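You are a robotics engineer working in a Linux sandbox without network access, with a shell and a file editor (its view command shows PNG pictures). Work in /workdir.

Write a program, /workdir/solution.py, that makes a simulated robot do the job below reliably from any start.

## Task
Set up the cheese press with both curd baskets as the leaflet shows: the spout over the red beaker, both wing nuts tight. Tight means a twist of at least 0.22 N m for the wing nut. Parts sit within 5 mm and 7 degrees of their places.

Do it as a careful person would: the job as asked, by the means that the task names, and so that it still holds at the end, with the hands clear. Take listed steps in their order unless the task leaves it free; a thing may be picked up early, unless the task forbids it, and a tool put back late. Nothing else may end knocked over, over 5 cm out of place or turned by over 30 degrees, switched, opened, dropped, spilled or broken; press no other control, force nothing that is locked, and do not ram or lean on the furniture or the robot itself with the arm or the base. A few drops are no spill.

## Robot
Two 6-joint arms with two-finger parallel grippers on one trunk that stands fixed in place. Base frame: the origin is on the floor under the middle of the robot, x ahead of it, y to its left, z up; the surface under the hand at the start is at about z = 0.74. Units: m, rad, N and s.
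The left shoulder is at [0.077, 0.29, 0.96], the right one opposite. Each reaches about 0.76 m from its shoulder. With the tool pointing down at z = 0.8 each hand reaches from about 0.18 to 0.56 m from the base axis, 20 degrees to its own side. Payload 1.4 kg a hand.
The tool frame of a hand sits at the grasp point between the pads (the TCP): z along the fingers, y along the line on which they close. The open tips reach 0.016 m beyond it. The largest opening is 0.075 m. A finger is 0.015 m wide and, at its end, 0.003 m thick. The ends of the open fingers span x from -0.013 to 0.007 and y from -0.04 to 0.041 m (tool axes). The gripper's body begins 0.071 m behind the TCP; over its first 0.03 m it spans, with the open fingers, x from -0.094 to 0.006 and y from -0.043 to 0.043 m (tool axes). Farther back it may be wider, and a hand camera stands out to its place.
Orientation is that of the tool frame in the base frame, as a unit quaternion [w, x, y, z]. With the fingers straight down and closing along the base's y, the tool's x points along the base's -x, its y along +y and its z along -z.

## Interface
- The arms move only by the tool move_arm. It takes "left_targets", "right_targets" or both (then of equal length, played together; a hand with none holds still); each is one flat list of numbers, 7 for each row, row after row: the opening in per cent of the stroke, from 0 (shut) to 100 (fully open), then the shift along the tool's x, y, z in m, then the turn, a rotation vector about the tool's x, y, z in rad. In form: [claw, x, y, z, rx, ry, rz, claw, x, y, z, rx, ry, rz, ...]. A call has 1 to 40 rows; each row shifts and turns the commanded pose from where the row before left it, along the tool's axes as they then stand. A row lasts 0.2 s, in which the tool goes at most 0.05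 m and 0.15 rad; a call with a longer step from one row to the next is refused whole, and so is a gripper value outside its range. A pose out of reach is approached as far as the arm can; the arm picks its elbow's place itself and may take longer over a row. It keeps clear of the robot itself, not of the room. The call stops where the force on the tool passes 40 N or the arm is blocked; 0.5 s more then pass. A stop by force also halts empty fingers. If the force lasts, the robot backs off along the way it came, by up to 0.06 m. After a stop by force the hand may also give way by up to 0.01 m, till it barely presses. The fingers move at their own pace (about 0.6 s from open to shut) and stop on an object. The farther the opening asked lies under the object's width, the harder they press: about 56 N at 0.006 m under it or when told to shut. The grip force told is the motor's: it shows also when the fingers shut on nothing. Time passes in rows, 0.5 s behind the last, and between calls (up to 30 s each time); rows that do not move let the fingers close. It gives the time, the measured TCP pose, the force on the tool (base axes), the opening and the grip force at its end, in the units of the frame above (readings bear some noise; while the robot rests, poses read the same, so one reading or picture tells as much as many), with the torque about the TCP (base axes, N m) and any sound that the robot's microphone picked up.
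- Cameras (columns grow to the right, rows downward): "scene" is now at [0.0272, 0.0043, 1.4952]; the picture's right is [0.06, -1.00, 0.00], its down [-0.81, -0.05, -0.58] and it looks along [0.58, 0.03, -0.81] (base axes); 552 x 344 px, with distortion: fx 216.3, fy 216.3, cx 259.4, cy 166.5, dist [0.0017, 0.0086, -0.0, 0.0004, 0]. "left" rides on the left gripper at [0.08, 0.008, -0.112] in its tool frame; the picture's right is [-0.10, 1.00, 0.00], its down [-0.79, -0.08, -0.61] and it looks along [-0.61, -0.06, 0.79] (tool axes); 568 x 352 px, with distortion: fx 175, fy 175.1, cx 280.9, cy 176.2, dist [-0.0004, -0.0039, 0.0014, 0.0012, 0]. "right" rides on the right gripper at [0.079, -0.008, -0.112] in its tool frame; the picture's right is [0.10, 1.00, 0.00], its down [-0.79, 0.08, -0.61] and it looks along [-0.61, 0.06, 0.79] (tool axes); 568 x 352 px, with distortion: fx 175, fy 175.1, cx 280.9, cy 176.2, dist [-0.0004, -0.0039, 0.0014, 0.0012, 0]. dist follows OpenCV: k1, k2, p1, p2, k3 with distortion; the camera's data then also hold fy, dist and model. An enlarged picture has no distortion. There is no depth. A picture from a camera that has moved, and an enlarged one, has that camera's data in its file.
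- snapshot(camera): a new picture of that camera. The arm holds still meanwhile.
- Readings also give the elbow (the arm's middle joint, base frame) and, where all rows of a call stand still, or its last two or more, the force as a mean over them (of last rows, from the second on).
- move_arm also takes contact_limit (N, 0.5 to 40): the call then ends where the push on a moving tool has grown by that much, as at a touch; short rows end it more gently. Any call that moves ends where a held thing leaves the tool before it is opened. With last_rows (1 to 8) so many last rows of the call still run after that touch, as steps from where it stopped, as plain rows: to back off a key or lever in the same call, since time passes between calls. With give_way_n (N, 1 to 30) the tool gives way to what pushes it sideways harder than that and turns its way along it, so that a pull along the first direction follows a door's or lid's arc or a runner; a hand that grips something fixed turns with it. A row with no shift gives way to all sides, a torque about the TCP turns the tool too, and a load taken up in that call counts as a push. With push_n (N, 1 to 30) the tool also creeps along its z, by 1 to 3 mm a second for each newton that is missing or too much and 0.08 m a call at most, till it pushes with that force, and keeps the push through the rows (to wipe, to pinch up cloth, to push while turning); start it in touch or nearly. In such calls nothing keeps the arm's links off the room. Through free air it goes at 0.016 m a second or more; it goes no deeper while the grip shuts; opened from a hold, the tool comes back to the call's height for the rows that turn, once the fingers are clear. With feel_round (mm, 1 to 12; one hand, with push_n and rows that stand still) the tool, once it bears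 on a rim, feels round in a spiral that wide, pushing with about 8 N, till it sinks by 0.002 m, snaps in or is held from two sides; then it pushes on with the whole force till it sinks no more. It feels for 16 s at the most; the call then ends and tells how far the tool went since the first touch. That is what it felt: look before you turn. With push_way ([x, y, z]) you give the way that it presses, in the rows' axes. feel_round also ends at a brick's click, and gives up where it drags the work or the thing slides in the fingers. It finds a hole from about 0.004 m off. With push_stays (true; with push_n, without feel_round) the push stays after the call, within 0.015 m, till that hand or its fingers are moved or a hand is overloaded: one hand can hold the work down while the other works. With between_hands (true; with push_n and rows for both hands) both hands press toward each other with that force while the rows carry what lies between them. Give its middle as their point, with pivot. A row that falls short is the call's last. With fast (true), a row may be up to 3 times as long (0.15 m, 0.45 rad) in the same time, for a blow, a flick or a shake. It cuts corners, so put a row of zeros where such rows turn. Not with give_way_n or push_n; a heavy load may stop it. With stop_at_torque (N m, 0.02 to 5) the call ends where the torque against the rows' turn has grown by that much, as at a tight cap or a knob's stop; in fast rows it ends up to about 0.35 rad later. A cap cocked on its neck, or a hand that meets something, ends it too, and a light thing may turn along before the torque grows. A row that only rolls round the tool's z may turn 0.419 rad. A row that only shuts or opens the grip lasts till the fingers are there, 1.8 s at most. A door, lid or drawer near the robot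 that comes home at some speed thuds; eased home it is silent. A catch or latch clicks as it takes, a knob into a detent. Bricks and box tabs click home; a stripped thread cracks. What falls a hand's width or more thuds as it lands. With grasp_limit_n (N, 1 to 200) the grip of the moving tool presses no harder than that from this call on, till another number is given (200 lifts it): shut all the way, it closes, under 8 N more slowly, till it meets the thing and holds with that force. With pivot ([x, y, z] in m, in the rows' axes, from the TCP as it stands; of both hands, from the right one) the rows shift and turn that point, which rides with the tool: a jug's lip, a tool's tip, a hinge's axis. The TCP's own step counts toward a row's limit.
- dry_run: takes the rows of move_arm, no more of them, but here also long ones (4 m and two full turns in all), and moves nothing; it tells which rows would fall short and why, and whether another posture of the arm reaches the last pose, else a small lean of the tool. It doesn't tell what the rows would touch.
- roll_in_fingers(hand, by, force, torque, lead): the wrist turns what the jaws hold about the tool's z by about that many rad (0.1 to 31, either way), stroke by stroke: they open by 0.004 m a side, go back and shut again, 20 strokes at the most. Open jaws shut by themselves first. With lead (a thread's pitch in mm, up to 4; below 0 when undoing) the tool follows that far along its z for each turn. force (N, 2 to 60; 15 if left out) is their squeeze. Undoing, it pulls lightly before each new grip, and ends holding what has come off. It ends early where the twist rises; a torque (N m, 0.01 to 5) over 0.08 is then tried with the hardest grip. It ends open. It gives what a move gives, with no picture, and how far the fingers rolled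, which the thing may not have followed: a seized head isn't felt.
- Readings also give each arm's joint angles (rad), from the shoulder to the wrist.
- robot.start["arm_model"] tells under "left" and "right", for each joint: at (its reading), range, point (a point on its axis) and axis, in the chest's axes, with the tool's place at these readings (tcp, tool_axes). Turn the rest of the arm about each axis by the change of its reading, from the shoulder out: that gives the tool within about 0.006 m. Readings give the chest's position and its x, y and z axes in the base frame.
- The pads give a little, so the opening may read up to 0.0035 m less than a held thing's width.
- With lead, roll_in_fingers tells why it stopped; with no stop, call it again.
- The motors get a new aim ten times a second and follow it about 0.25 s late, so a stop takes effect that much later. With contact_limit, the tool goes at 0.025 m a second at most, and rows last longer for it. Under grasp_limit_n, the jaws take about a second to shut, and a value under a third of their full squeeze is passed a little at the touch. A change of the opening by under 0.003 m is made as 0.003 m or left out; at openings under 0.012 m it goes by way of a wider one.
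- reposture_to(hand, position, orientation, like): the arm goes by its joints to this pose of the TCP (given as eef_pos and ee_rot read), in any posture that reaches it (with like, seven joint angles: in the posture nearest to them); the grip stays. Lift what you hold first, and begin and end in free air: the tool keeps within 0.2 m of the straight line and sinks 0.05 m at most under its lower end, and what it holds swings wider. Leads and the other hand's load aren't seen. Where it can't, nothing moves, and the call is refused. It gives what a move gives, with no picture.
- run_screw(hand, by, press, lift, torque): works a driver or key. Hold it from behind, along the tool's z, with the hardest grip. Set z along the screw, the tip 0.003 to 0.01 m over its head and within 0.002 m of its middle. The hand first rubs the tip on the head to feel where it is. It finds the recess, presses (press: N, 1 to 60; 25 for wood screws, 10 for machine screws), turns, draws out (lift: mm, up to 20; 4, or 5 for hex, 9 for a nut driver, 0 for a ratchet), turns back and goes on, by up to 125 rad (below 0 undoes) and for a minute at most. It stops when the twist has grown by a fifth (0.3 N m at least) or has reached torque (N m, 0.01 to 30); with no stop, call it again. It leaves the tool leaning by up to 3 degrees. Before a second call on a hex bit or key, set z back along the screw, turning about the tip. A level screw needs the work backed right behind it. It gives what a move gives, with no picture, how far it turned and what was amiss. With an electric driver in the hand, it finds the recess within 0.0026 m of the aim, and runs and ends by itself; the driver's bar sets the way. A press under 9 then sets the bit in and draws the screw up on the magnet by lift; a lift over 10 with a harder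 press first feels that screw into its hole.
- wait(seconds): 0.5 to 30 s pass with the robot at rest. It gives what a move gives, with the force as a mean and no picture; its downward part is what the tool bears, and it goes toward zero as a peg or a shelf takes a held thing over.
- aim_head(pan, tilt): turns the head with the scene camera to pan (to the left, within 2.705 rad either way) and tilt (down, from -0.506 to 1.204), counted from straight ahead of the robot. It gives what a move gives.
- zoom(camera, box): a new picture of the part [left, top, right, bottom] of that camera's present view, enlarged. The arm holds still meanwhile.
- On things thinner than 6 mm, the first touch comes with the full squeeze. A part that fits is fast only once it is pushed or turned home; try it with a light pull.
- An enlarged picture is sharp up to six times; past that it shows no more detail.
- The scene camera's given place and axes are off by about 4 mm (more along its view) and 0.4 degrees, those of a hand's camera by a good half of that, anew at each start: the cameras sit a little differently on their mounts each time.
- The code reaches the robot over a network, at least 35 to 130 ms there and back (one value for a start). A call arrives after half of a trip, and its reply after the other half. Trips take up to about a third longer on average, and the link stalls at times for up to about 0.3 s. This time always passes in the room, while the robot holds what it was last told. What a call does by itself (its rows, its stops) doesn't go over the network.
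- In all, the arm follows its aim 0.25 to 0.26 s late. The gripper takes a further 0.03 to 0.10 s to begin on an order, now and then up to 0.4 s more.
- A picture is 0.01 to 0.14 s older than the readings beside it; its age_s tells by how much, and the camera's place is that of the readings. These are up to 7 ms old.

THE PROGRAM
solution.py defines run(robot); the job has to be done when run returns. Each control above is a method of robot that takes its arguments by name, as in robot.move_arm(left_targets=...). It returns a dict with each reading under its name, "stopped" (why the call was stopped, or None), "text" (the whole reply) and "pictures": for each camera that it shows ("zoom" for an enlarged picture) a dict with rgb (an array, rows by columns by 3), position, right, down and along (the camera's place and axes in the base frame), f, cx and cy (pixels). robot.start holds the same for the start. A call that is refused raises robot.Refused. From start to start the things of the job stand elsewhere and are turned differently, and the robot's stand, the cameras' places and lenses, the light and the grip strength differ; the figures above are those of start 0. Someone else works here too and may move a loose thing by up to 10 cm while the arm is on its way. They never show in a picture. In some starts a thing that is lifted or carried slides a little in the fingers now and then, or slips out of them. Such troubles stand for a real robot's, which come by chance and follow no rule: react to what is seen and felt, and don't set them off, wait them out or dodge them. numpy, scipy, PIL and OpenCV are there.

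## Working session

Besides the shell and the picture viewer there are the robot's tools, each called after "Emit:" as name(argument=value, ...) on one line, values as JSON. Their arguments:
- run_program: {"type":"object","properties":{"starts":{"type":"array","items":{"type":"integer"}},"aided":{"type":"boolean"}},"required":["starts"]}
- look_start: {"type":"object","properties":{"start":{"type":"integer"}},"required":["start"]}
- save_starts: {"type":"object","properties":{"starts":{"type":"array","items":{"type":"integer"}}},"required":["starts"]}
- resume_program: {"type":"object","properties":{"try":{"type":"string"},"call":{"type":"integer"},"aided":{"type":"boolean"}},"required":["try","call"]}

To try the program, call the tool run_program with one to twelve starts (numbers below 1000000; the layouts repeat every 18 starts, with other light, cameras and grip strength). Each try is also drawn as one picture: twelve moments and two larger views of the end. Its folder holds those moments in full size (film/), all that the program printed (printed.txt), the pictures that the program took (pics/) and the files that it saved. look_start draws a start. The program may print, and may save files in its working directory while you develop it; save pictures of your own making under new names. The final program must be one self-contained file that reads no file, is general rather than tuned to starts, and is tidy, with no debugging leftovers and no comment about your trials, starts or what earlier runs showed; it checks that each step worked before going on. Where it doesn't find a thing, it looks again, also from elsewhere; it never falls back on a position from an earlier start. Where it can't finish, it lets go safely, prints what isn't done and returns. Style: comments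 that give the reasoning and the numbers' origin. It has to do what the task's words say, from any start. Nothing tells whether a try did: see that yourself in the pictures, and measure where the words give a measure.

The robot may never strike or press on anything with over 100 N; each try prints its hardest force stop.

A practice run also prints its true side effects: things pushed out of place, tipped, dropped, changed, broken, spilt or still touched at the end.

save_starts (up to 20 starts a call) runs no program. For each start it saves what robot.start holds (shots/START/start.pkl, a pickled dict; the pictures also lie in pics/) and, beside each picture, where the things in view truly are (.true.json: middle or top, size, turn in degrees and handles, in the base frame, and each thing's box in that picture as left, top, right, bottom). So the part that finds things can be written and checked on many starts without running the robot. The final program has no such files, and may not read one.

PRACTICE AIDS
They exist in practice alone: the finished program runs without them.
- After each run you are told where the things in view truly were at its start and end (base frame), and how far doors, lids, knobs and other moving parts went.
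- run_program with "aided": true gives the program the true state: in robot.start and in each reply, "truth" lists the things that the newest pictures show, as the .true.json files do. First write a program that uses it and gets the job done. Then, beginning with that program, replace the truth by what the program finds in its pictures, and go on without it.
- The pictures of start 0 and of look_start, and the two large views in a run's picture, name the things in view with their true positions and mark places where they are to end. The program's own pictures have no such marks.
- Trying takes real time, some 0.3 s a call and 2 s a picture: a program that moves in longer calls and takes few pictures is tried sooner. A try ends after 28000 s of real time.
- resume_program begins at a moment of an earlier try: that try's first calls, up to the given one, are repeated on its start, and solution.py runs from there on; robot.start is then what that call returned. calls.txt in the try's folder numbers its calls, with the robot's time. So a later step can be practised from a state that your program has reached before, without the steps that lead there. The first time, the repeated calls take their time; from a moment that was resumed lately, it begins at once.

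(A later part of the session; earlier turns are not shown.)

```bash
cd /workdir && sed -n 1,420p src/s9_job.py
```

```text
# ---------------------------------------------------------------------------- finding the parts

def parked(arm):
    return np.array([1.5 * arm.sign, 0, -0.1, -0.3, 0, 0])


class Surveyor(World):
    """Finds the parts and the arms' errors."""

    def park(self, arm):
        """Swings the arm out to its side, where it hides nothing on the table."""
        if travel_cost(arm.joints, parked(arm)) > 0.03:
            self.travel(arm, parked(arm))

    def unfold(self):
        """Raises both hands straight up, then parks them, before anything has been seen."""
        for arm in self.arms:
            raised = arm.joints - [0, 0.5, 0, 0, 0, 0]
            with suppress(Trouble):     # a planned route then has to do it
                for goal in (raised, np.r_[parked(arm)[0], raised[1:]], parked(arm)):
                    arm.follow(np.linspace(arm.aim(), goal, 20)[1:], 40 * MM)

    def viewpoints(self, arm, points, distance, room, leans=(-0.3, 0.8), count=600):
        """Random postures in which the arm's camera looks at a point from about that far."""
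        bearing = np.arctan2(*(points - arm.foot[:3, 3]).T[1::-1])
        tools = (spin(Z, bearing + RANDOM.normal(0, 0.6, count))
                 @ spin(Y, -RANDOM.uniform(*leans, count)) @ DOWN
                 @ spin(Z, RANDOM.normal(0, 0.6, count)))
        # The point is to lie in the picture's upper half, which the hand does not fill.
        sight = RANDOM.normal([0, -0.3, 1], [0.25, 0.15, 0], (count, 3))
        sight *= (distance * RANDOM.uniform(0.8, 1.25, count) / length(sight))[:, None]
        tools[:, :3, 3] = points - (tools @ arm.camera.local @ shift(sight))[:, :3, 3]
        joints = arm.solve(tools)
        joints = joints[leeway(joints) > 0.08]
        return joints[self.room(arm, joints, arm.opening) > room][:40] if len(joints) else []

    def calibrate(self, arm):
        """Learns the arm's errors by looking at the press from where they show most."""
        def worth(joints):
            effort = 1 + travel_cost(arm.joints, joints)
            with arm.as_if_at(joints):
                doubt = self.belief.doubt(arm.camera, self.press).diagonal()
                seen = self.outline(arm.camera, self.press)[1]
            return np.sqrt(doubt[:3].sum() + 0.04 * doubt[3:].sum()) * seen ** 2 / effort

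        self.park(self.other(arm))
        views = 0
        for _ in range(12):
            choices = self.viewpoints(arm, carry(self.press.pose(), [0, 0, 0.08]), 0.32,
                                      0.049 if views < 2 else 0.035)
            if len(choices):
                self.travel(arm, max(choices, key=worth))
                views += self.sees(arm.camera, self.press)
            if views == 6:
                return
        raise Trouble(f'the {arm.side} hand does not see the press')

    def search(self, camera, zoom):
        """Finds missing things in their order till one fails; returns where that one might be."""
        view = Search(self, camera, zoom)
        for thing in sorted(self.missing, key=lambda thing: list(KINDS).index(thing.model)):
            leads = view.find(thing)
            if thing in self.missing and thing.model is LEAFLET:
                self.missing.remove(thing)      # it stands beyond the parts and is not needed
            elif thing in self.missing:
                return thing, leads
        return None, []

    def in_sight(self, arm, joints, points, distance):
        """How well the hand's camera would see each point: 1 if from near by and above."""
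        with arm.as_if_at(joints):
            eye, pixels = arm.camera.pose()[:3, 3], arm.camera.pixels(points)
            seen = np.all((pixels > 30) & (pixels < arm.camera.size - 30), 1)
            seen[seen] = ~self.hidden(points[seen], eye, arms=[arm])
        away = length(eye - points)
        return seen * np.minimum(1, distance / away) * np.sqrt(abs(eye[2] - points[:, 2]) / away)

    def visit(self, points, distance, weights=1):
        """Takes a hand to where it sees the points best, by their weights; returns its camera."""
        def worth(view):
            # The calibration has few views with the tool leaning toward the shoulder.
            inward = view[1][1:4].sum() > 0.3
            return weights @ self.in_sight(*view, points, distance) * (1 - 0.3 * inward)

        weights = weights * np.ones(len(points))
        targets = RANDOM.choice(points, 600, p=weights / weights.sum())
        views = [(arm, joints) for arm, farther in product(self.arms, (1, 1.5))
                 for joints in self.viewpoints(arm, targets, farther * distance, 0.03, (-0.7, 1))]
        if not views:
            raise Trouble('neither hand gets a view')
        arm, joints = max(views, key=worth)
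        self.park(self.other(arm))
        self.travel(arm, joints)
        return arm.camera

    def seek(self, thing, parent, poses, *doubts):
        """Looks with a hand for a missing thing near each of these poses; True if it is found."""
        points = np.concatenate(carry(poses, thing.model.hull))
        points = points[::len(points) // 500 + 1]
        camera = self.visit(points, 0.17 + length(points - points.mean(0)).max())
        if parent:
            self.look(camera, [parent])
        thing.put(parent, poses[0], np.zeros((6, 6)))
        thing.loosen(thing.doubts(*doubts))
        # More than the usual score is asked for, as the parts have like edges.
        if self.suppose(camera, thing, thing.local @ inverse(poses[0]) @ poses,
                        least=FOUND + 0.15, share=0.2):
            self.regain(thing)
        return thing in self.things

    def make_sure(self, thing):
        """A second look at a thing that a hand has found, from nearer by."""
        if thing in self.things:
            self.lose(thing)
            self.seek(thing, None, thing.pose()[None], 6, 3, 3, 6)
        return thing in self.things

    def peek(self, thing, leads):
        """Looks for the thing with the hands, first where the scene camera does not see."""
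        grid = np.stack(np.meshgrid(np.arange(0.13, 0.75, 0.025), np.arange(-0.6, 0.75, 0.025),
                                    TABLE + 5 * MM), -1).reshape(-1, 3)
        grid = grid[self.clearance(grid[:, None], 0, self.things[1:]) > 0.01]
        chances = 0.02 + self.hidden(grid, self.scene.pose()[:3, 3])
        for _ in range(10):
            weights = chances * (1 + 10 * sum(length(grid - lead) < 0.09 for lead in leads))
            camera = self.visit(grid, 0.3, weights)
            chances *= 1 - 0.9 * (self.in_sight(camera.arm, camera.arm.joints, grid, 0.3) > 0.6)
            missed = list(self.missing)
            leads = leads + self.search(camera, 2)[1][:1]
            for found in missed:
                self.make_sure(found)
            if thing in self.things:
                return
        raise Trouble(f'a {thing.model.name} is not found')

    def landings(self, thing):
        """Poses in which a part may rest on others, if it fell from where it was last.

        At each place it takes the tilt that brings its middle lowest.
        """
        model, last, cell = thing.model, thing.pose(), 4 * MM
        across, levels = np.arange(-50, 51) * cell, TABLE + np.arange(0, 0.21, 3 * MM)
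        grid = np.stack(np.meshgrid(across, across, 0, indexing='ij'), -1) + [*last[:2, 3], 0]
        tops = np.max([level * (self.clearance(grid + [0, 0, level], 0, self.things[1:]) < cell / 2)
                       for level in levels], 0).clip(TABLE)
        tilts = [(0, 0, 0, a, b, 0) for a, b in product(np.arange(-28, 29, 4) * DEG, repeat=2)]
        turns = nudge(tilts) @ spin(Z, heading(last))
        points, poses = carry(turns, np.concatenate([model.solid, model.hull])), []
        for place in np.array(list(product(range(-4, 5), repeat=2))) * 0.018:
            if length(place) < 0.075:
                cells = np.rint((points[..., :2] + place) / cell).astype(int) + 50
                heights = (tops[cells[..., 0], cells[..., 1]] - points[..., 2]).max(1)
                best = np.argmin(heights + turns[:, 2, :3] @ model.middle)
                poses.append(shift([*last[:2, 3] + place, heights[best]]) @ turns[best])
        return np.array(poses)

    def trace(self, thing):
        """Looks round where a large part was last, as it may lie askew or on another."""
        poses = self.landings(thing)
        for _ in range(2):
            if self.seek(thing, None, poses, 8, 4, 5, 15) and self.make_sure(thing):
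                return True
        return False

    def survey(self, fallen=None):
        while self.missing:
            for arm in self.arms:
                self.park(arm)
            thing, leads = self.search(self.scene, 3)
            traceable = thing and thing is fallen and not KINDS[thing.model].small
            if thing and not (traceable and self.trace(thing)):
                self.peek(thing, leads)


# ---------------------------------------------------------------------------- carrying

CAUTIONS = (1, 0.6, 0.3, 0)     # if no grasp has the usual room, one with less has to do
# A part that lies deep in the fingers is let go this far short, as the fingertips land first.
SHORT = (3 * MM, 10 * MM)


class Seat:
    """Where a kind of part is to go: a pose on the base, which is the press or the table.

    The part has a close fit from entry (mm) above it, and is let go at drop above it.  It rests
    on the part in another seat, and inside that can only be play off its middle.  rods are those
    that it goes down on.
    """

    def __init__(self, model, base, place, entry=3, on=None, play=None, drop=0, rods=(), burden=0,
                 **freedom):
        self.model, self.base, self.place, self.on, self.play = model, base, place, on, play
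        self.entry, self.drop, self.rods, self.burden = entry * MM, drop * MM, rods, burden
        self.freedom = dict(freedom, hover=max(entry - drop + 18, 30) * MM)
        self.part = None
        # What it rests on leaves a follower or the plate no play; a rod centres its part anyway.
        self.slack = (8 if rods else 3.5 if play and play < 1 else 2.3) * MM

    def guides(self):
        return [guide for guide in (self.on and self.on.part, self.base) if guide]

    def pose(self):
        place = self.place.copy()
        if self.play:
            off = (inverse(self.base.pose()) @ self.on.part.pose())[:2, 3]
            place[:2, 3] = off * max(0, 1 - self.play * MM / (length(off) + 1e-9))
        return self.base.pose() @ place

    def station(self, world, thing, caution):
        station = Station(world, thing, rise(self.drop) @ self.pose(), self.burden,
                          caution=caution, **self.freedom)
        station.seat = self
        return station

    def arrival(self, world, arm):
        """The turn with which the held part best arrives, as it has come to lie in the fingers."""
        pinch, grasp = arm.way.pinch, arm.way.roll @ inverse(arm.held.local)
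        for short, caution in product(SHORT, CAUTIONS):
            cost, tool = best_tools(world, arm, arm.held, rise(self.drop + short) @ self.pose(),
                                    pinch.turns @ grasp, pinch.opening, caution=caution,
                                    **self.freedom)
            if cost[0] < np.inf:
                return tool[0] @ inverse(grasp)
        raise Trouble(f'the {self.model.name} has slid too far in the fingers')

    def holds(self, thing):
        """Whether the part sits here, well within the task's 5 mm and 7 degrees."""
        off = inverse(self.base.pose() @ self.place) @ thing.pose()
        askew = abs(heading(off)) if self.model is TRAY else 0
        if self.model is NUT:   # it goes on down its thread
            off[2, 3] = max(off[2, 3], 0)
        return (length(off[:2, 3]) < self.slack and abs(off[2, 3]) < 3 * MM
                and max(tilt(off), askew) < 5 * DEG)


# Aims (mm) for a part that catches: along the camera's sight, where it judges worst, and across.
RETRIES = [(0, 0), (1.2, 0), (-1.2, 0), (0, 0), (2.4, 0), (-2.4, 0), (0, 1.2), (0, -1.2)]
# In the hand's pictures, a washer or a nut that is on its rod seems 0.6 mm nearer than the rod.
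ROD_RETRIES = [(-0.6 - along, across) for along, across in RETRIES]


class Porter(Surveyor):
    """Takes parts from place to place."""

    def spots(self, thing, count):
        """Seats on free table, between the thing and the places where parts have stood.

        A nut is let go up to 25 degrees off upright, as it rights itself from 45.  It may also
        lie, but then it rolls onto one wing, which makes for a poor hold.
        """
        model, others = thing.model, [other for other in self.things if other is not thing]
        corners = self.ground[RANDOM.integers(len(self.ground), size=(20 * count, 4))]
        corners[:, 0] = here = thing.pose()[:3, 3]
        places = np.einsum('ni,nij->nj', RANDOM.dirichlet([2, 1, 1, 1], len(corners)), corners)
        poses = spin(Z, RANDOM.uniform(-np.pi, np.pi, len(places)))
        if model is NUT:
            poses[::3] = poses[::3] @ spin(X, np.pi / 2)
        poses[:, :3, 3] = places * [1, 1, 0]
        poses = rise(TABLE - carry(poses, model.hull)[..., 2].min(1)) @ poses
        shares = np.linspace(0, 1, 4)[:, None, None]
        points = (model.middle + shares * (model.hull - model.middle)).reshape(-1, 3)
        free = self.clearance(carry(poses, points), 0, others) > 0.025
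        return [Seat(model, self.table, rise(-TABLE) @ pose,
                     burden=5 * length(pose[:3, 3] - here) + 4 * tilt(pose),
                     tips=(0, -13, 13, -25, 25) if model is NUT and tilt(pose) < 1 else (0,))
                for pose in poses[free][:count]]

    def station(self, thing, caution=1):
        """Where the thing is now, with no more than this caution."""
        for caution in CAUTIONS[CAUTIONS.index(caution):]:
            station = Station(self, thing, thing.level(), caution=caution)
            if station.least() < np.inf:
                break
        return station

    def plan(self, parts, seat, ghosts=()):
        """Which of the parts to take, how, and whither: to the seat, or first to a spot.

        With ghosts it goes to a spot, from which it can go on when they have become real.
        A nut that lies is better stood up first, for a deeper grasp at any lean; one that has
        rolled is held too poorly to go far.
        """
        for caution, count in zip((1, *CAUTIONS), (0, 40, 80, 120, 200)):
            choices = []
            for thing in parts:
                start = self.station(thing, caution)
                with self.imagining(ghosts):
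                    *spots, end = [place.station(self, thing, caution)
                                   for place in (*self.spots(thing, count), seat)]
                toll = np.inf if ghosts or abs(thing.roll()) > 8 * DEG else 6 * thing.lies()
                choices.append((*next_station(start, spots, end, toll), thing, start))
            cost, station, thing, start = min(choices, key=lambda choice: choice[0])
            if cost < (np.inf if count else 2.5 * HAND_OVER):
                return thing, Carry(start, station), station.seat
        self.suspect = thing    # it may not be quite where it is thought to be
        raise Trouble(f'neither arm can bring the {seat.model.name} to its place')

    def move(self, thing, way, seat):
        self.suspect = thing
        self.pick_up(thing, way)
        self.set_down(way.arm, seat)

    def pick_up(self, thing, way):
        arm, name = way.arm, thing.model.name

        def tool(height):
            return aloft(thing.level() @ way.tool, height)

        self.park(self.other(arm))
        arm.opening = way.pinch.opening
        self.travel(arm, tool(HOVER))
        arm.way, lean = way, tilt(tool(0))
        for height in (HOVER, 0.022):
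            arm.settle(tool(height), within=2 * MM)
            # If the part proves to be tilted, the grasp would tilt the hand with it.
            if not self.confirms(arm, thing) or abs(tilt(tool(0)) - lean) > 8 * DEG:
                raise Trouble(f'the {name} is not where it was')
        arm.settle(tool(0.018), within=1 * MM)
        floor = -5 * MM if way.pinch.scrapes or thing.lies() else 0
        if arm.lower(tool(floor), stride=5 * MM) + floor > 3 * MM:
            raise Trouble(f'the fingers met something on their way round the {name}')
        arm.grip(0, grasp_limit_n=way.pinch.force)
        if not way.pinch.fits(arm.width):
            raise Trouble(f'the fingers missed the {name}')
        thing.put(arm, thing.pose(), thing.doubts(1.5, 1.5, 3, 3))
        way.roll = spin(Z, thing.roll())
        arm.held = thing
        arm.glide(aloft(arm.pose(), HOVER))
        self.look(arm.camera, [thing])

    def watch(self, arm, seat, cameras):
        """Looks at the held part together with what it has to fit."""
        thing, guides = arm.held, seat.guides()
        thing.loosen(thing.doubts(0.3, 0.3, 0.5, 0.3))
        for guide in guides:    # the press creeps when it is touched
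            guide.loosen(guide.doubts(0.2, 0.05, 0.05, 0.1))
        tips = [carry(self.press.pose(), [x * MM, 0, (ROD_TOP + 8) * MM]) for x in seat.rods]
        views = [tip + 0.03 * np.r_[np.eye(3), -np.eye(3)] for tip in tips] or [np.concatenate(
            [carry(pose, thing.model.hull) for pose in (thing.pose(), seat.pose())])]
        if seat.rods and self.scene in cameras:
            self.look(self.scene, [self.press])
        scores = [self.look(camera, [thing] + guides, view) for camera in cameras for view in views]
        seen = np.any([[(score or 0) > FOUND for score in row] for row in scores], 0)
        if not seen[0]:
            raise Trouble(f'the {thing.model.name} is not seen in the hand')
        return seen[1:].any()

    def set_down(self, arm, seat):
        """Lines the held part up over its seat, lowers it, and lets go once it is seen there."""
        thing, turn = arm.held, seat.arrival(self, arm)

        def tool(height, aside=(0, 0)):
            grasp = arm.way.roll @ inverse(thing.local)
            return shift([*aside, height]) @ seat.pose() @ turn @ grasp

        self.travel(arm, tool(seat.entry + 0.022))
        if seat.base is self.table:     # nothing has to fit here, so it only feels for the top
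            arm.settle(tool(0.014), thing.local[:3, 3], within=2 * MM)
            if arm.lower(tool(-0.01), thing.local[:3, 3]) > 0.02:
                raise Trouble('that spot on the table is not free')
            return self.let_go(arm, seat, turn)
        arm.settle(tool(seat.entry + 0.02), thing.local[:3, 3], within=1.5 * MM)
        if not self.watch(arm, seat, [arm.camera, self.scene]):
            raise Trouble('the press is not where it was')
        for along, across in ROD_RETRIES if len(seat.rods) == 1 else RETRIES:
            arm.settle(tool(seat.entry + 0.008), thing.local[:3, 3], within=1 * MM)
            self.watch(arm, seat, [arm.camera, self.scene])
            sight = thing.pose()[:3, 3] - arm.camera.pose()[:3, 3]
            aside = spin(Z, np.arctan2(sight[1], sight[0]))[:2, :2] @ [along * MM, across * MM]
            point = thing.local[:3, 3]
            arm.settle(tool(seat.entry + 0.004, aside), point, within=0.5 * MM)
            if seat.entry > 0.01 and arm.lower(tool(seat.entry - 5 * MM, aside), point,
                                               stride=1.5 * MM if seat.rods else 3 * MM) > 1 * MM:
                continue
            with suppress(Slip):    # a nut stays behind where it meets the thread
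                arm.lower(tool(seat.drop or -3 * MM), point, guided=bool(seat.rods))
            self.watch(arm, seat, [arm.camera])
            off = inverse(seat.pose()) @ thing.pose()
            # A part that is to slide the last bit only has to be well on its rod.
            left = seat.entry - 4 * MM if seat.drop else 3 * MM
            if off[2, 3] < left and length(off[:2, 3]) < max(4 * MM, seat.slack):
                return self.let_go(arm, seat, turn)
        raise Trouble(f'the {thing.model.name} does not go into its place')

    def let_go(self, arm, seat, turn):
        thing = arm.held
        with suppress(Slip):
            arm.glide(rise(1 * MM) @ arm.pose())
        pose = thing.pose()
        arm.grip(arm.way.pinch.opening)
        arm.held = None
        if thing.lies():
            pose = rise(seat.pose()[2, 3] - pose[2, 3]) @ pose
        else:
            pose = upright(seat.pose() @ turn if seat.rods else pose, seat.pose()[2, 3])
        doubt = thing.rests(2, 3) if seat.base is self.table else thing.doubts(1.5, 1.5, 1.5, 2)
        if seat.rods:   # it is on the rods within its holes' play, wherever it has pushed them
            doubt = thing.doubts(0.4, 1, 1, 0.25 if thing.model is BAR else 4)
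            self.press.loosen(self.press.rests(1, 0.5))
        thing.put(seat.base, pose, doubt)
        arm.glide(rise(HOVER) @ arm.pose())
        arm.way = None
        if thing.lies():    # it may have rolled or tipped over, so it is searched for anew
            self.park(arm)
            self.lose(thing)
            self.survey()
        elif not any([self.sees(camera, thing) for camera in (arm.camera, self.scene)]):
            raise Trouble(f'the {thing.model.name} is not seen where it was let go')

    def put_away(self, arm):
        """Sets the held part down on the table, with the grasp that it has."""
        thing, way = arm.held, arm.way
        spots = self.spots(thing, 200)
        tools = np.array([spot.pose() for spot in spots]) @ way.roll @ inverse(thing.local)
        costs = hand_costs(self, arm, rise(SHORT[-1]) @ tools, way.pinch.opening, thing, HOVER)
        self.set_down(arm, spots[np.argmin(costs + [spot.burden for spot in spots])])

    def clear_hands(self):
        """Gets both hands empty and parked, from wherever a trouble has left them."""
        for arm in self.arms:
```

```bash
cd /workdir && sed -n 420,680p src/s9_job.py
```

```text
        for arm in self.arms:
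            if arm.held and not (arm.way.pinch.fits(arm.width) and self.sees(arm.camera, arm.held)):
                arm.held.put(None, arm.held.pose(), np.zeros((6, 6)))
                self.lose(arm.held)
                arm.held = None
            if arm.way:
                with suppress(Trouble):
                    if not arm.held:
                        arm.grip(arm.way.pinch.opening)
                    arm.glide(aloft(arm.pose(), HOVER))
            if arm.held:
                self.put_away(arm)
            arm.way = None
        for arm in self.arms:
            self.park(arm)

    def recover(self):
        """Checks on everything that is in view, and searches for what is not where it was."""
        self.clear_hands()
        for thing in self.things[1:]:
            if thing is self.suspect and thing.parent is not self.press:
                self.lose(thing)
            elif (thing is self.suspect or thing.parent is not self.press) and (
                    self.outline(self.scene, thing)[1] > 0.5 and thing.model is not LEAFLET
                    and not self.sees(self.scene, thing)):
                self.lose(thing)
        thing = self.suspect
        for seat in self.seats:     # a part that was lost near its seat may well sit in it
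            if (thing in self.missing and seat.model is thing.model and seat.part in (None, thing)
                    and (not seat.on or seat.on.part)
                    and length((thing.pose() - seat.pose())[:3, 3]) < 0.09):
                last, turns = thing.pose(), np.arange(6 if thing.model is NUT else 1) * np.pi / 6
                if not self.seek(thing, self.press, seat.pose() @ spin(Z, turns), 2, 4, 4, 10):
                    thing.put(None, last, np.zeros((6, 6)))
        self.survey(thing)


# ---------------------------------------------------------------------------- the job

REACH = 0.55    # farther from both shoulders than this, a hand cannot swing round a rod
PULL = 0.035    # the press is drawn nearer by this much at most, well within the task's 5 cm


class Job(Porter):

    def __init__(self, robot):
        super().__init__(robot)
        self.press, self.ground = self.missing[0], None
        self.suspect = None     # the part last handled
        self.twists = [0.12]    # what the motors read while a nut runs free
        self.ghosts = [Thing(self.belief, model, np.eye(4)) for model in (PRESS, STACK)]
        self.seats = []

        def seat(model, x, y, z, entry, **options):
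            self.seats.append(Seat(model, self.press, shift([x * MM, y * MM, z * MM]), entry,
                                   **options))
            return self.seats[-1]

        # The leaflet's order.  The heights add up from the parts' sizes.
        seat(BEAKER, 0, RING_Y, PLINTH, 3)
        below = seat(TRAY, 0, 0, PEDESTAL, 7)
        for model, z, entry, play in ((BASKET, 62, 14, 3), (FOLLOWER, 90, 24, 0.5),
                                      (PLATE, 115, 7, 0.3), (BASKET, 126, 14, 3),
                                      (FOLLOWER, 154, 24, 0.5)):
            below = seat(model, 0, 0, z, entry, on=below, play=play)
        self.bar = seat(BAR, 0, 0, 186, 37, rods=(-ROD_X, ROD_X))
        for x in (-ROD_X, ROD_X):   # the fingers reach below a washer, so it slides the last bit
            seat(WASHER, x, 0, 204, 19, on=self.bar, drop=7, rods=[x], tips=(0, -10, 10, -20, 20))
        # A rod's top 11 mm have no thread.
        self.nuts = [seat(NUT, x, 0, 212, 11, on=self.bar, rods=[x], spins=range(0, 180, 15))
                     for x in (-ROD_X, ROD_X)]
        self.undone = [f'the {seat.model.name} is not in place' for seat in self.seats]
        self.undone.append('the wing nuts are not tight')

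    def insist(self, step, *arguments):
        """Does a step; after a trouble it sorts things out and begins that step anew."""
        for self.troubles in range(10):
            try:
                if self.troubles:
                    self.recover()
                return step(*arguments)
            except Trouble as trouble:
                print(f'Trouble: {trouble}.')
        raise Trouble('ten tries have failed')

    def work(self):
        self.unfold()
        self.insist(self.get_ready)
        # The far nut comes first, as the hand passes close over the near rod to turn it.
        self.nuts.sort(key=lambda seat: -seat.pose()[0, 3])
        for seat in self.seats[:-2]:
            for nut in self.all(NUT):
                self.insist(self.make_way, nut)
            if seat is self.bar:
                self.insist(self.draw_near, self.press.pose()[:3, 3].copy())
            self.insist(self.fill, seat)
            self.undone.pop(0)
        # Each nut is run down before the next is tightened, so that the bar comes down level.
        self.insist(self.screw, self.nuts[0], False)
        self.undone.pop(0)
        self.insist(self.screw, self.nuts[1], True)
        self.undone.pop(0)
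        for seat in 3 * self.nuts:
            if self.insist(self.screw, seat, True) < 60 * DEG:
                break
        self.undone.pop(0)
        self.inspect()

    def inspect(self):
        """A last look at the beaker and the spout; the stack itself is clamped by now."""
        self.clear_hands()
        for seat in self.seats[:2]:
            seat.part.loosen(seat.part.rests(1, 1))
            score, seat.slack = self.look(self.scene, [seat.part])[0], 5 * MM
            if score is not None and score < FOUND or not seat.holds(seat.part):
                self.undone.append(f'the {seat.model.name} is not seen in its place')

    def get_ready(self):
        self.look(self.scene, [self.table])
        self.search(self.scene, 3)
        if self.press in self.missing:
            raise Trouble('the press is not found')
        for arm in self.arms:
            self.calibrate(arm)
        self.survey()
        self.ground = np.array([thing.pose()[:3, 3] for thing in self.things
                                if thing.model not in (CHASSIS, LEAFLET)])

    def fill(self, seat):
        """Brings a part to the seat, by way of the table where one grasp will not do."""
        taken = [other.part for other in self.seats if other is not seat]
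        for _ in range(5):
            parts = [part for part in self.all(seat.model) if part not in taken]
            there = [part for part in parts if part.parent is self.press]
            if there and seat.holds(there[0]):
                seat.part = there[0]
                return
            if there:   # each new grasp may shift what is below, so less is asked of the next try
                seat.slack = max(seat.slack, min(seat.slack + 1.2 * MM, 4.7 * MM))
            # The part last handled goes first, as it may have fallen onto another.
            last = [part for part in parts if part is self.suspect]
            self.move(*self.plan(there or last or parts, seat))
        raise Trouble(f'the {seat.model.name} does not stay in its place')

    def pull(self):
        """The arm that is to draw the press nearer, and the shift: none if both rods are near."""
        ways = [min([(arm, (arm.foot - seat.pose())[:3, 3] * [1, 1, 0]) for arm in self.arms],
                    key=lambda way: length(way[1])) for seat in self.nuts]
        arm, way = max(ways, key=lambda way: length(way[1]))
        return arm, way / length(way) * PULL * (length(way) > REACH)

    def make_way(self, nut):
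        """Sets a nut aside if the finished stack would shut it in."""
        for ghost in self.ghosts:
            ghost.local = shift(self.pull()[1]) @ self.press.pose()
        with self.imagining(self.ghosts):
            shut_in = Station(self, nut, nut.level()).least() > 2 * HAND_OVER
        if shut_in and self.station(nut).least() < np.inf:
            self.move(*self.plan([nut], self.nuts[0], self.ghosts))

    def draw_near(self, origin):
        """Pulls the press nearer by a rod, held so low that it slides and does not tip."""
        arm, pull = self.pull()
        if not pull.any() or length(self.press.pose()[:3, 3] - origin) > PULL / 4:
            return
        grips = shift([(x * MM, 0, z * MM) for x in (-ROD_X, ROD_X) for z in (75, 90, 105)])
        tools = (self.press.pose() @ grips[:, None, None]
                 @ spin(Z, np.arange(0, 360, 10) * DEG)[:, None]
                 @ spin(Y, np.array([-60, -67, -74]) * DEG) @ DOWN @ rise(-5 * MM))
        tools = tools.reshape(-1, 4, 4)
        costs = sum(hand_costs(self, arm, poses, 0.03, ignore, 0) for poses, ignore in (
            (tools, None), (tools @ rise(-0.04), None), (shift(pull) @ tools, self.press)))
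        if costs.min() == np.inf:
            return
        grip = inverse(self.press.pose()) @ tools[costs.argmin()]
        self.park(self.other(arm))
        arm.opening = 0.03
        self.travel(arm, self.press.pose() @ grip @ rise(-0.04))
        if not self.sees(arm.camera, self.press):
            raise Trouble('the press is not where it was')
        arm.settle(self.press.pose() @ grip, within=1 * MM)
        start = arm.pose()
        try:
            arm.grip(0, grasp_limit_n=200)
            # The soft arm stretches by a few centimetres before the press follows.
            for share in np.arange(0.15, 2.5, 0.15):
                arm.glide(shift(share * pull) @ start, 3 * MM)
                if (arm.pose() - start)[:3, 3] @ pull > 0.9 * PULL ** 2:
                    break
        finally:
            moved = shift((arm.pose() - start)[:3, 3])
            arm.glide(moved @ start)
            arm.grip(0.03)
            arm.glide(moved @ start @ rise(-0.04))
        # It has turned about the rod by some degrees as it trailed.
        rod = shift([np.sign(grip[0, 3]) * ROD_X * MM, 0, 0])
        turns = rod @ spin(Z, np.arange(-12, 13, 4) * DEG) @ inverse(rod)
        poses = moved @ self.press.pose() @ turns
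        self.press.loosen(self.press.rests(4, 2))
        if not (self.suppose(self.scene, self.press, poses) and self.sees(arm.camera, self.press)):
            raise Trouble('the press is not seen after the pull')

    def screw(self, seat, tight):
        """Sets a nut on and turns it down to its washer, or till it is tight; returns how far."""
        self.fill(seat)
        nut, bar = seat.part, self.bar.part
        self.suspect = nut
        swing = max((Swing(self, arm, nut) for arm in self.arms),
                    key=lambda swing: swing.span - swing.cost / 2)
        arm, total, fast = swing.arm, 0, False
        if swing.span < 90 * DEG:
            raise Trouble('neither hand can swing round the wing nut')

        def height():
            """Finds the wings; returns how far the nut is above its washer.

            Under one nut alone the bar gives way and tilts, so a level bar's height counts too.
            """
            nut.loosen(np.diag(sigmas(0.1, 0.3, 0.1, 10) ** 2))
            bar.loosen(bar.doubts(0.2, 0.15, 0.1, 0.1))
            self.press.loosen(self.press.rests(0.5, 0.3))
            turns = nut.local @ spin(Z, np.arange(6) * np.pi / 6)
            if not self.suppose(arm.camera, nut, turns, [bar, self.press]):
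                raise Trouble('the wing nut is not seen on its rod')
            over_bar = inverse(np.array([bar.local, self.bar.place])) @ nut.local
            return over_bar[:, 2, 3].min() - BAR.height - WASHER.height

        self.park(self.other(arm))
        arm.opening = STRADDLE
        self.travel(arm, swing.clear())
        height()
        arm.settle(swing.clear(), within=1.5 * MM)
        try:
            swing.enter()
            for _ in range(70):     # 7 mm of thread are 35 of the shortest strokes
                above = height()
                if fast and above < 2.5 * MM or not tight and above < 0.5 * MM:
                    return total
                # The stop comes about a millimetre after the washer is touched.
                step = 6 if above < 1 * MM else 25 if above < 2.5 * MM else 180
                turned, fast = swing.stroke(step * DEG, 5 * MM * (above > 5 * MM), self.twists)
                total += turned
            raise Trouble('the wing nut does not come down')
        finally:
            arm.grip(STRADDLE)
            arm.glide(swing.clear())


def run(robot):
    job = Job(robot)
    try:
        job.work()
    except (Trouble, robot.Refused) as trouble:
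        print(f'Given up: {trouble}.')
    for _ in range(3):
        with suppress(Trouble, robot.Refused):
            job.clear_hands()
    print('Not done: ' + '; '.join(job.undone) + '.' if job.undone else 'The press is set up.')
```

```bash
cd /workdir && cat src/s6x_search.py src/s7_grasps.py
```

```text
# ---------------------------------------------------------------------------- search
# A part is first guessed by its tint, then proved by its edges in an enlarged picture.

# Each tint is log(red / green) and log(green / blue), less the blue table's, which takes out the
# light's colour.  The parts are of two woods.
BLUE, PALE, WOOD, BRASS, RED, UNSEEN = 1, 2, 4, 8, 16, 32   # bits, as a pixel may have two
TINTS = [(BLUE, (0, 0)), (PALE, (0.22, 0.3)), (WOOD, (0.36, 0.56)), (WOOD, (0.53, 0.73)),
         (BRASS, (0.43, 1.1)), (RED, (0.8, 0.2))]


class Kind:
    """What to search for: so many of a model, of this tint, alike after a turn by period.

    marks are the points that have to show the tint, and in_view is the share of them that leaves
    its turn beyond doubt.  rests are the ways that it may rest (degrees about its x), and levels
    (mm) the heights that it may rest at.  A rival is a part that could pass for it.  Where the
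    part is thin, its tint may blur with the table's into another, the fringe.
    """

    def __init__(self, model, count, tint, period, in_view=0.6, marks=None, rests=(0,),
                 levels=(0,), rival=None, fringe=0):
        self.model, self.count, self.tint, self.in_view = model, count, tint, in_view
        self.rival, self.fringe, self.small = rival, fringe, int(len(levels) > 1)
        self.marks = model.inside if marks is None else marks
        self.points = np.concatenate([model.inside[:50], self.marks[-50:]])
        turns = spin(Z, np.arange(0, max(period, 1), 15) * DEG)
        poses = np.concatenate([turns @ spin(X, rest * DEG) for rest in rests])
        foot = carry(poses, model.inside.mean(0)) * [1, 1, 0]
        foot[:, 2] = carry(poses, model.hull)[..., 2].min(1) * (tilt(poses) > 1)
        self.poses, self.levels = shift(-foot) @ poses, TABLE + np.multiply(levels, MM)
        self.spacing = np.clip(length(model.inside[:, :2]).max() / 10, 2 * MM, 10 * MM)
        around = model.middle + RANDOM.uniform(-1.6, 1.6, (4000, 3)) * model.radius
        self.around = around[abs(model.distance(around) - 3 * self.spacing) < 1.5 * self.spacing]


# In the order of search: a part that could pass for another comes after it, as does a part that
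# may lie on another.  A nut stands, lies on its hub, or leans from its hub onto both wings.
SMALL = (0, 8, 16, PLINTH, 204)     # the table, the parts board, its rails, the press, its bar
# Where the washers would show if the board were the other way round.
BARE = np.concatenate([WASHER.inside[:25] + [0, -y * MM, 0.01] for y in RAILS])
KINDS = {kind.model: kind for kind in (
    Kind(PRESS, 1, WOOD, 360), Kind(LEAFLET, 1, PALE, 360), Kind(BASKET, 2, PALE, 0),
    Kind(TRAY, 1, PALE, 360, in_view=0.7, marks=Model('spout', TRAY.shapes[-1:]).inside),
    Kind(PLATE, 1, PALE, 0), Kind(BAR, 1, WOOD, 180, rival=BOARD),
    Kind(FOLLOWER, 2, WOOD, 0), Kind(BOARD, 1, WOOD, 360, marks=BARE), Kind(BEAKER, 1, RED, 0),
    Kind(WASHER, 2, PALE, 0, levels=SMALL),
    Kind(NUT, 2, BRASS, 360, in_view=0.8, rests=(0, 90, 118), levels=SMALL, fringe=WOOD))}


class Search:
    """Searches one camera's whole view."""

    def __init__(self, world, camera, zoom):
        self.world, self.camera = world, camera
        self.picture = camera.panorama(zoom)
        logs = np.log(self.picture.smooth + 2)
        tints = logs[..., :2] - logs[..., 1:]
        bluish = tints[::4, ::4].reshape(-1, 2)
        tints -= np.median([(-0.15, -0.17), *bluish[bluish.sum(1) < -0.1]], 0)
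        names, palette = zip(*TINTS)
        tints = np.uint8(names)[np.array([length(row[:, None] - palette).argmin(1)
                                          for row in tints])]
        # Glare washes a tint out, so there it may also be the next richer one.
        glare = (self.picture.smooth.max(-1) > 240) & (tints & (PALE | WOOD) > 0)
        tints[glare] |= tints[glare] << 1
        blue = cv2.erode(np.uint8(tints == BLUE), np.ones((9, 9)))
        self.table = np.zeros_like(blue)
        if blue.any():
            cv2.fillConvexPoly(self.table, cv2.convexHull(cv2.findNonZero(blue)), 1)
        parts = [thing for thing in world.things if thing is not world.table]
        tints[self.mask(lambda points, eye: world.hidden(points, eye, parts), 2)] = UNSEEN
        self.tints = tints, tints.copy()    # for the large parts and for the small ones
        for thing in parts:
            self.strike_out(thing)

    def behind(self, pixels, level):
        """The points at this level that lie behind the pixels, 1.6 m off at most."""
        rays = np.insert((pixels - self.picture.centre) / self.picture.f, 2, 1, -1)
        pose = self.camera.pose()
        rays, drop = rays @ pose[:3, :3].T / length(rays)[..., None], level - pose[2, 3]
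        return pose[:3, 3] + rays * drop / np.minimum(rays[..., 2:], drop / 1.6)

    def mask(self, hides, margin=1):
        """The pixels where the table is hidden, with a margin of so many times 5 pixels."""
        grid = np.stack(np.meshgrid(*[np.arange(2, size, 5) for size in self.picture.size]), -1)
        eye = self.camera.pose()[:3, 3]
        coarse = np.uint8([hides(row, eye) for row in self.behind(grid, TABLE)])
        coarse = cv2.dilate(coarse, None, iterations=margin)
        return cv2.resize(coarse, self.table.shape[::-1], interpolation=cv2.INTER_NEAREST) > 0

    def strike_out(self, thing):
        """A known thing tells nothing more, but small parts may still lie on a wooden base."""
        back, model = inverse(thing.pose()), thing.model
        mask = self.mask(lambda points, eye: model.hides(carry(back, points), carry(back, eye)))
        large, small = self.tints
        large[mask] = UNSEEN
        if model in (PRESS, BOARD, BAR):
            small[mask & (small & (PALE | WOOD) == WOOD)] = BLUE
        else:
            small[mask] = UNSEEN

    def pixels(self, points):
        return self.picture.project(carry(inverse(self.camera.pose()), points))

    def tints_at(self, kind, points):
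        """The tints that the points show, and which of them are the kind's own."""
        pixels = self.pixels(points)
        x, y = np.moveaxis(np.rint(pixels).astype(int).clip(0, self.picture.size - 1), -1, 0)
        tints = np.where(self.picture.inside(pixels, 0), self.tints[kind.small][y, x], UNSEEN)
        return tints, tints & (kind.tint | kind.fringe) > 0

    def merits(self, kind, pose, places):
        """Up to 1 where the part, shifted there, shows its tint with the table's all round it."""
        tints, own = self.tints_at(kind, places[:, None] + carry(pose, kind.points))
        merits = own.mean(1) + 0.4 * (tints == UNSEEN).mean(1)
        fair = (merits > 0.4) & own.any(1)
        if fair.any():
            eye = carry(inverse(pose), self.camera.pose()[:3, 3] - places[fair].mean(0))
            around = kind.around[~kind.model.hides(kind.around, eye)
                                 & ~kind.model.hides(kind.around, 2 * kind.model.middle - eye)]
            tints, own = self.tints_at(kind, places[fair, None] + carry(pose, around[:80]))
            merits[fair] -= 0.5 * own.mean(1) + 0.1 * (tints != BLUE).mean(1)
        return merits * fair

    def guesses(self, kind):
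        """Poses on a grid near the tint, best first, with their merits and their levels."""
        world = self.world
        near = cv2.dilate(self.tints[kind.small] & kind.tint, np.ones((9, 9))) * self.table
        rows = [np.zeros((0, 5))]   # the merit, the turn's number and the place
        for level in kind.levels:
            cells = np.rint(self.behind(np.argwhere(near)[:, ::-1], level) / kind.spacing)
            cells = np.unique(cells[:, 0] + 1j * cells[:, 1]) * kind.spacing
            places = np.stack([cells.real, cells.imag, np.full(len(cells), level)], 1)
            if level > TABLE:   # there has to be a top face to rest on
                under, over = (world.clearance(places[:, None] + [0, 0, z], 0, world.things)
                               for z in (-4 * MM, 10 * MM))
                places = places[(under < 0) & (over > 8 * MM)]
            for some in np.array_split(places, len(places) // 2000 + 1):
                for number, pose in enumerate(kind.poses):
                    merits = self.merits(kind, pose, some)
                    rows.append(np.c_[merits, [number] * len(some), some][merits > 0.4])
        rows = np.concatenate(rows)
        rows = rows[np.argsort(-rows[:, 0])[:20000]]
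        return shift(rows[:, 2:]) @ kind.poses[rows[:, 1].astype(int)], rows[:, 0], rows[:, 4]

    def leads(self, kind):
        """For each likely place, best first: its best poses, one for each turn."""
        poses, merits, feet = self.guesses(kind)
        middles = self.behind(self.pixels(carry(poses, kind.model.inside.mean(0))), TABLE)
        leads, least = [], 0.7 * merits.max(initial=0) * (not kind.small)
        while len(poses) and merits[0] > least and len(leads) < 4 + 4 * kind.small:
            apart = length(middles - middles[0]) / kind.spacing
            # Along a line of sight, a part rests on the first top face that there is.
            rival = (apart < 8) & (merits > merits[0] - 0.15)
            near = poses[(apart < 8) & (feet > feet[rival].max() - 4 * MM)]
            firsts = np.unique(near[:, :3, :3].round(2) + 0, axis=0, return_index=True)[1]
            leads.append(near[np.sort(firsts)[:10]])
            poses, merits, feet, middles = (part[apart > 12]
                                            for part in (poses, merits, feet, middles))
        return leads

    def suppose(self, thing, pose):
        thing.put(None, pose, np.zeros((6, 6)))
        thing.loosen(thing.rests(KINDS[thing.model].spacing / MM + 1, 9))

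    def trial(self, thing, picture, pose):
        """Fits the thing near the pose.  Returns the fit's worth, whether it is proof, and more."""
        kind = KINDS[thing.model]
        self.suppose(thing, pose)
        fit = self.world.fit(picture, thing)
        if not fit:
            return 0, False, pose, None
        seen = self.camera.pose() @ fit.pose
        worth = fit.score + self.merits(kind, seen, np.zeros((1, 3)))[0]
        tints, own = self.tints_at(kind, carry(seen, kind.marks))
        # True finds reach 1.35 to 1.95 in edges and tints together, others 1.15.
        return worth, (fit.score > FOUND + 0.1 and worth > 1.2 and own.mean() > 0.5
                       and np.mean(tints != UNSEEN) > kind.in_view), pose, fit

    def find(self, thing):
        """Puts a missing thing into the world if it is found; else returns where it might be."""
        world, kind, trials = self.world, KINDS[thing.model], []
        leads = self.leads(kind)
        for poses in leads:
            pixels = self.camera.pixels(carry(poses[0], kind.model.hull * 1.3))
            picture = self.camera.enlarge(pixels.min(0) - 4, pixels.max(0) + 4)
            rivals = [self.trial(rival, picture, poses[0] @ spin(Z, turn * DEG))[0]
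                      for rival in world.missing if rival.model is kind.rival
                      for turn in (90, 270)]
            trials += [trial for trial in (self.trial(thing, picture, pose) for pose in poses)
                       if trial[0] > max(rivals, default=0)]
            if kind.small and any(proved and worth > 1.4 for worth, proved, *_ in trials):
                break
        _, proved, pose, fit = max(trials, key=lambda trial: trial[0], default=[False] * 4)
        if not proved:
            return [poses[0, :3, 3] for poses in leads]
        self.suppose(thing, pose)
        thing.loosen(thing.rests(30, 30))
        world.belief.fuse(self.camera, thing, fit.pose, *fit.evidence())
        world.regain(thing)
        self.strike_out(thing)
        return []
# ---------------------------------------------------------------------------- grasps
# A tool that points straight down reaches only 0.37 m at the rods' height, so every pinch comes
# in many leans about its closing line, which stays level.

LEANS = np.r_[-50:30:10, 30:61:5] * DEG
HOVER = 0.04    # the hand comes and goes by this much straight up


def aloft(tool, height):
    """The tool raised; right at the shoulder plate it also comes forward, clear of its edge."""
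    forward = max(height - 0.02, 0) / 2 * (tool[..., 0, 3] < 0.195)
    return rise(height) @ shift(np.multiply.outer(forward, [1, 0, 0])) @ tool


class Pinch:
    """A family of grasps on one kind of part, as tool poses in the part's axes.

    tools has one row for each turn that leaves the part looking the same, so a part taken by
    one entry of a column may be set down by any other.  widths (mm) bound the opening that
    tells of a good hold.  A scraping pinch first sets the fingertips on the table.
    """

    def __init__(self, model, tools, symmetry, widths, opening, force=200, burden=0, scrapes=False):
        self.widths, self.opening = np.multiply(widths, MM), opening * MM
        self.force, self.burden, self.scrapes = force, burden, scrapes
        balls = hand_balls(self.opening)
        tools = tools.reshape(-1, 4, 4)
        free = [(model.distance(carry(tool, balls[:, :3])) - balls[:, 3]).min() > 1 * MM
                for tool in tools]
        self.turns = spin(Z, np.arange(symmetry) * 2 * np.pi / symmetry)[:, None]
        self.tools = self.turns @ tools[free]

    def fits(self, width):
        return self.widths[0] < width < self.widths[1]


def pinches_at(places, floor, headings=(0,)):
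    """Tool poses over the places (mm), with the fingers' lowest corner at the floor's height."""
    leaning = spin(Y, -LEANS) @ DOWN @ shift(-PAD)
    leaning = rise(floor * MM - carry(leaning, TIP_CORNERS)[..., 2].min(1)) @ leaning
    places = shift([(x * MM, y * MM, 0) for x, y in places])
    return places[:, None, None] @ spin(Z, np.multiply(headings, DEG))[:, None] @ leaning


def rim_pinch(model, radius, floor, symmetry=36, **options):
    tools = pinches_at([(0, radius)], floor, (0, 180))
    if symmetry == 1:
        tools = spin(Z, np.arange(0, 360, 10) * DEG)[:, None, None, None] @ tools
    return Pinch(model, tools, symmetry, (0.3, 8), 18, **options)


def all_round(height, line, overlap):
    """Tool poses all round a closing line at this height (mm) on the nut's axis.

    The fingertips reach by overlap (mm) beyond that line.  A nut that lies is pinched near
    whichever corner of the fingertips is then the lower one.
    """
    tools = rise(height * MM) @ line @ spin(Y, np.arange(0, 360, 5) * DEG)[:, None]
    lower = tools[..., 1, 0] * np.sign(tools[..., 1, 2])    # the sine of the lean
    return tools @ shift(np.multiply.outer(np.interp(lower, [-0.3, 0, 0.3], [2, 0, -4]),
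                                           [MM, 0, 0]) - [0, 0, (16 - overlap) * MM])


ACROSS_WINGS, ALONG_THREAD = spin(Z, np.pi / 2), spin(X, np.array([[[90]], [[-90]]]) * DEG)
PINCHES = {
    BEAKER: [Pinch(BEAKER, pinches_at([(0, 0)], 16), 36, (39, 47), 60, force=15),
             rim_pinch(BEAKER, 21, 22, force=15, burden=0.5)],
    TRAY: [rim_pinch(TRAY, 53.7, 7, symmetry=1)],
    PLATE: [rim_pinch(PLATE, 53.7, 14)],
    BASKET: [rim_pinch(BASKET, 46, 36)],
    FOLLOWER: [Pinch(FOLLOWER, pinches_at([(0, 0)], 15), 36, (37, 46), 58)],
    BAR: [Pinch(BAR, pinches_at([(-x, 0), (x, 0)], 4), 2, (30, 37), 52, burden=(x / 45) ** 2)
          for x in (5, 20, 40, 60)],
    WASHER: [Pinch(WASHER, pinches_at([(0, 0)], -4), 36, (18, 26), 36, force=25),
             Pinch(WASHER, pinches_at([(0, 0)], 1.5), 36, (18, 26), 36, force=25, burden=3,
                   scrapes=True)],
    NUT: [Pinch(NUT, all_round(15.5, ACROSS_WINGS, 10), 2, (38, 47), 58, force=35),
          Pinch(NUT, all_round(15.5, ACROSS_WINGS, 5.5), 2, (38, 47), 58, force=35, burden=1),
          Pinch(NUT, all_round(14, ACROSS_WINGS, 3), 2, (38, 47), 58, force=35, burden=4),
          Pinch(NUT, all_round(10, ALONG_THREAD, 5.5), 2, (8, 24), 42, force=35, burden=2)]}


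def hand_room(world, arm, joints, opening, ignore, caution):
    """The hand's clearance from all but one thing; negative where it would touch the table."""
    centres, radii = arm.balls(joints, opening)
    # The fingertips are placed to a millimetre; parts farther from them need more room.
    radii = radii + caution * np.r_[(0.016 - hand_balls(0)[:, 2]) / 20, [0.01] * 10].clip(0, 0.01)
    room = np.full(len(joints), -1.0)
    above = (centres[..., 2] - radii).min(1) > TABLE
    room[above] = world.clearance(centres[above], radii,
                                  [thing for thing in world.things if thing is not ignore])
    # The robot checks the commanded pose, which leads the tool by some millimetres.
    own = arm.own_room(joints[room > 0], opening) - (3 + 6 * caution) * MM
    room[room > 0] = np.minimum(room[room > 0], own)
    return room


def hand_costs(world, arm, tools, opening, ignore, hover, caution=1):
    """How awkward each tool pose is, by reach, room, lean and view; infinite if it will not do."""
    shape, tools = tools.shape[:-2], tools.reshape(-1, 4, 4)
    costs = np.full(len(tools), np.inf)
    joints = arm.solve(np.stack([aloft(tools, height) for height in sorted({0, hover / 2, hover})]))
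    slack, room = leeway(joints).min(0), np.full(len(tools), FAR)
    fit = np.flatnonzero(slack > 0.04 * caution)
    for level in joints:
        room[fit] = np.minimum(room[fit],
                               hand_room(world, arm, level[fit], opening, ignore, caution))
        fit = fit[room[fit] > 1 * MM]
    lean = np.arccos(-tools[fit, 2, 2].clip(-1, 1))
    eyes = carry(aloft(tools[fit], hover / 2), arm.camera.local[:3, 3])
    blind = CHASSIS.hides(tools[fit, :3, 3] - [0, 0, TABLE], eyes - [0, 0, TABLE])
    costs[fit] = (0.06 / slack[fit] + 3 * MM / room[fit] + lean ** 2
                  + 0.3 * (tools[fit, 2, 0] > 0.1) + 3 * blind)
    return costs.reshape(shape)


def best_tools(world, arm, thing, pose, tools, opening, hover=HOVER, caution=1, tips=(0,),
               spins=(0,)):
    """With the part at this pose: the cost of the best entry in each column, and that entry.

    The part may also be tipped about the closing line by any of the tips, and turned about its
    own axis by any of the spins (degrees).
    """
    tips = np.multiply(tips, DEG)[:, None, None]
    tipping = nudge(tips[..., None] * tools[..., :3, 1] @ np.eye(3, 6, 3))
    tools = spin(Z, np.multiply(spins, DEG))[:, None, None, None] @ tipping @ tools
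    costs = hand_costs(world, arm, pose @ tools, opening, thing, hover, caution) + 10 * tips ** 2
    costs = costs.reshape(-1, costs.shape[-1])
    best = costs.argmin(0), np.arange(costs.shape[1])
    return costs[best], tools.reshape(*costs.shape, 4, 4)[best]


class Station:
    """A pose of a part, with the best grasp of each column there, for both arms."""

    def __init__(self, world, thing, pose, burden=0, **freedom):
        self.costs, self.tools = {}, {}
        for key in product(world.arms, PINCHES[thing.model]):
            arm, pinch = key
            costs, self.tools[key] = best_tools(world, arm, thing, pose, pinch.tools, pinch.opening,
                                                **freedom)
            # After a trouble, chance has a say, so that the same grasp is not tried forever.
            whim = world.troubles * (RANDOM.random() + RANDOM.random(len(costs)) / 2) / 2
            self.costs[key] = costs + (pinch.burden + burden) / 2 + whim

    def least(self):
        return min(costs.min() for costs in self.costs.values())


class Carry:
    """The cheapest grasp that takes a part from one station to another."""

    def __init__(self, start, end):
        totals = {key: start.costs[key] + end.costs[key] for key in start.costs}
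        key = self.arm, self.pinch = min(totals, key=lambda key: totals[key].min())
        column = totals[key].argmin()
        self.cost, self.tool = totals[key][column], start.tools[key][column]


HAND_OVER = 4   # the cost of one more grasp, on the scale of hand_costs


def next_station(start, spots, end, toll):
    """The cost of the cheapest way from start to end by any of the spots, and its next station.

    The way without any spot costs a toll.
    """
    stations = [start, *spots, end]
    costs = np.array([np.concatenate(list(station.costs.values())) for station in stations])
    legs = np.array([(row + costs).min(1) for row in costs]) + HAND_OVER
    legs[-1, 0] += toll
    total, before = dijkstra(legs, indices=len(stations) - 1, return_predecessors=True)
    return total[0], stations[max(before[0], 0)]
```

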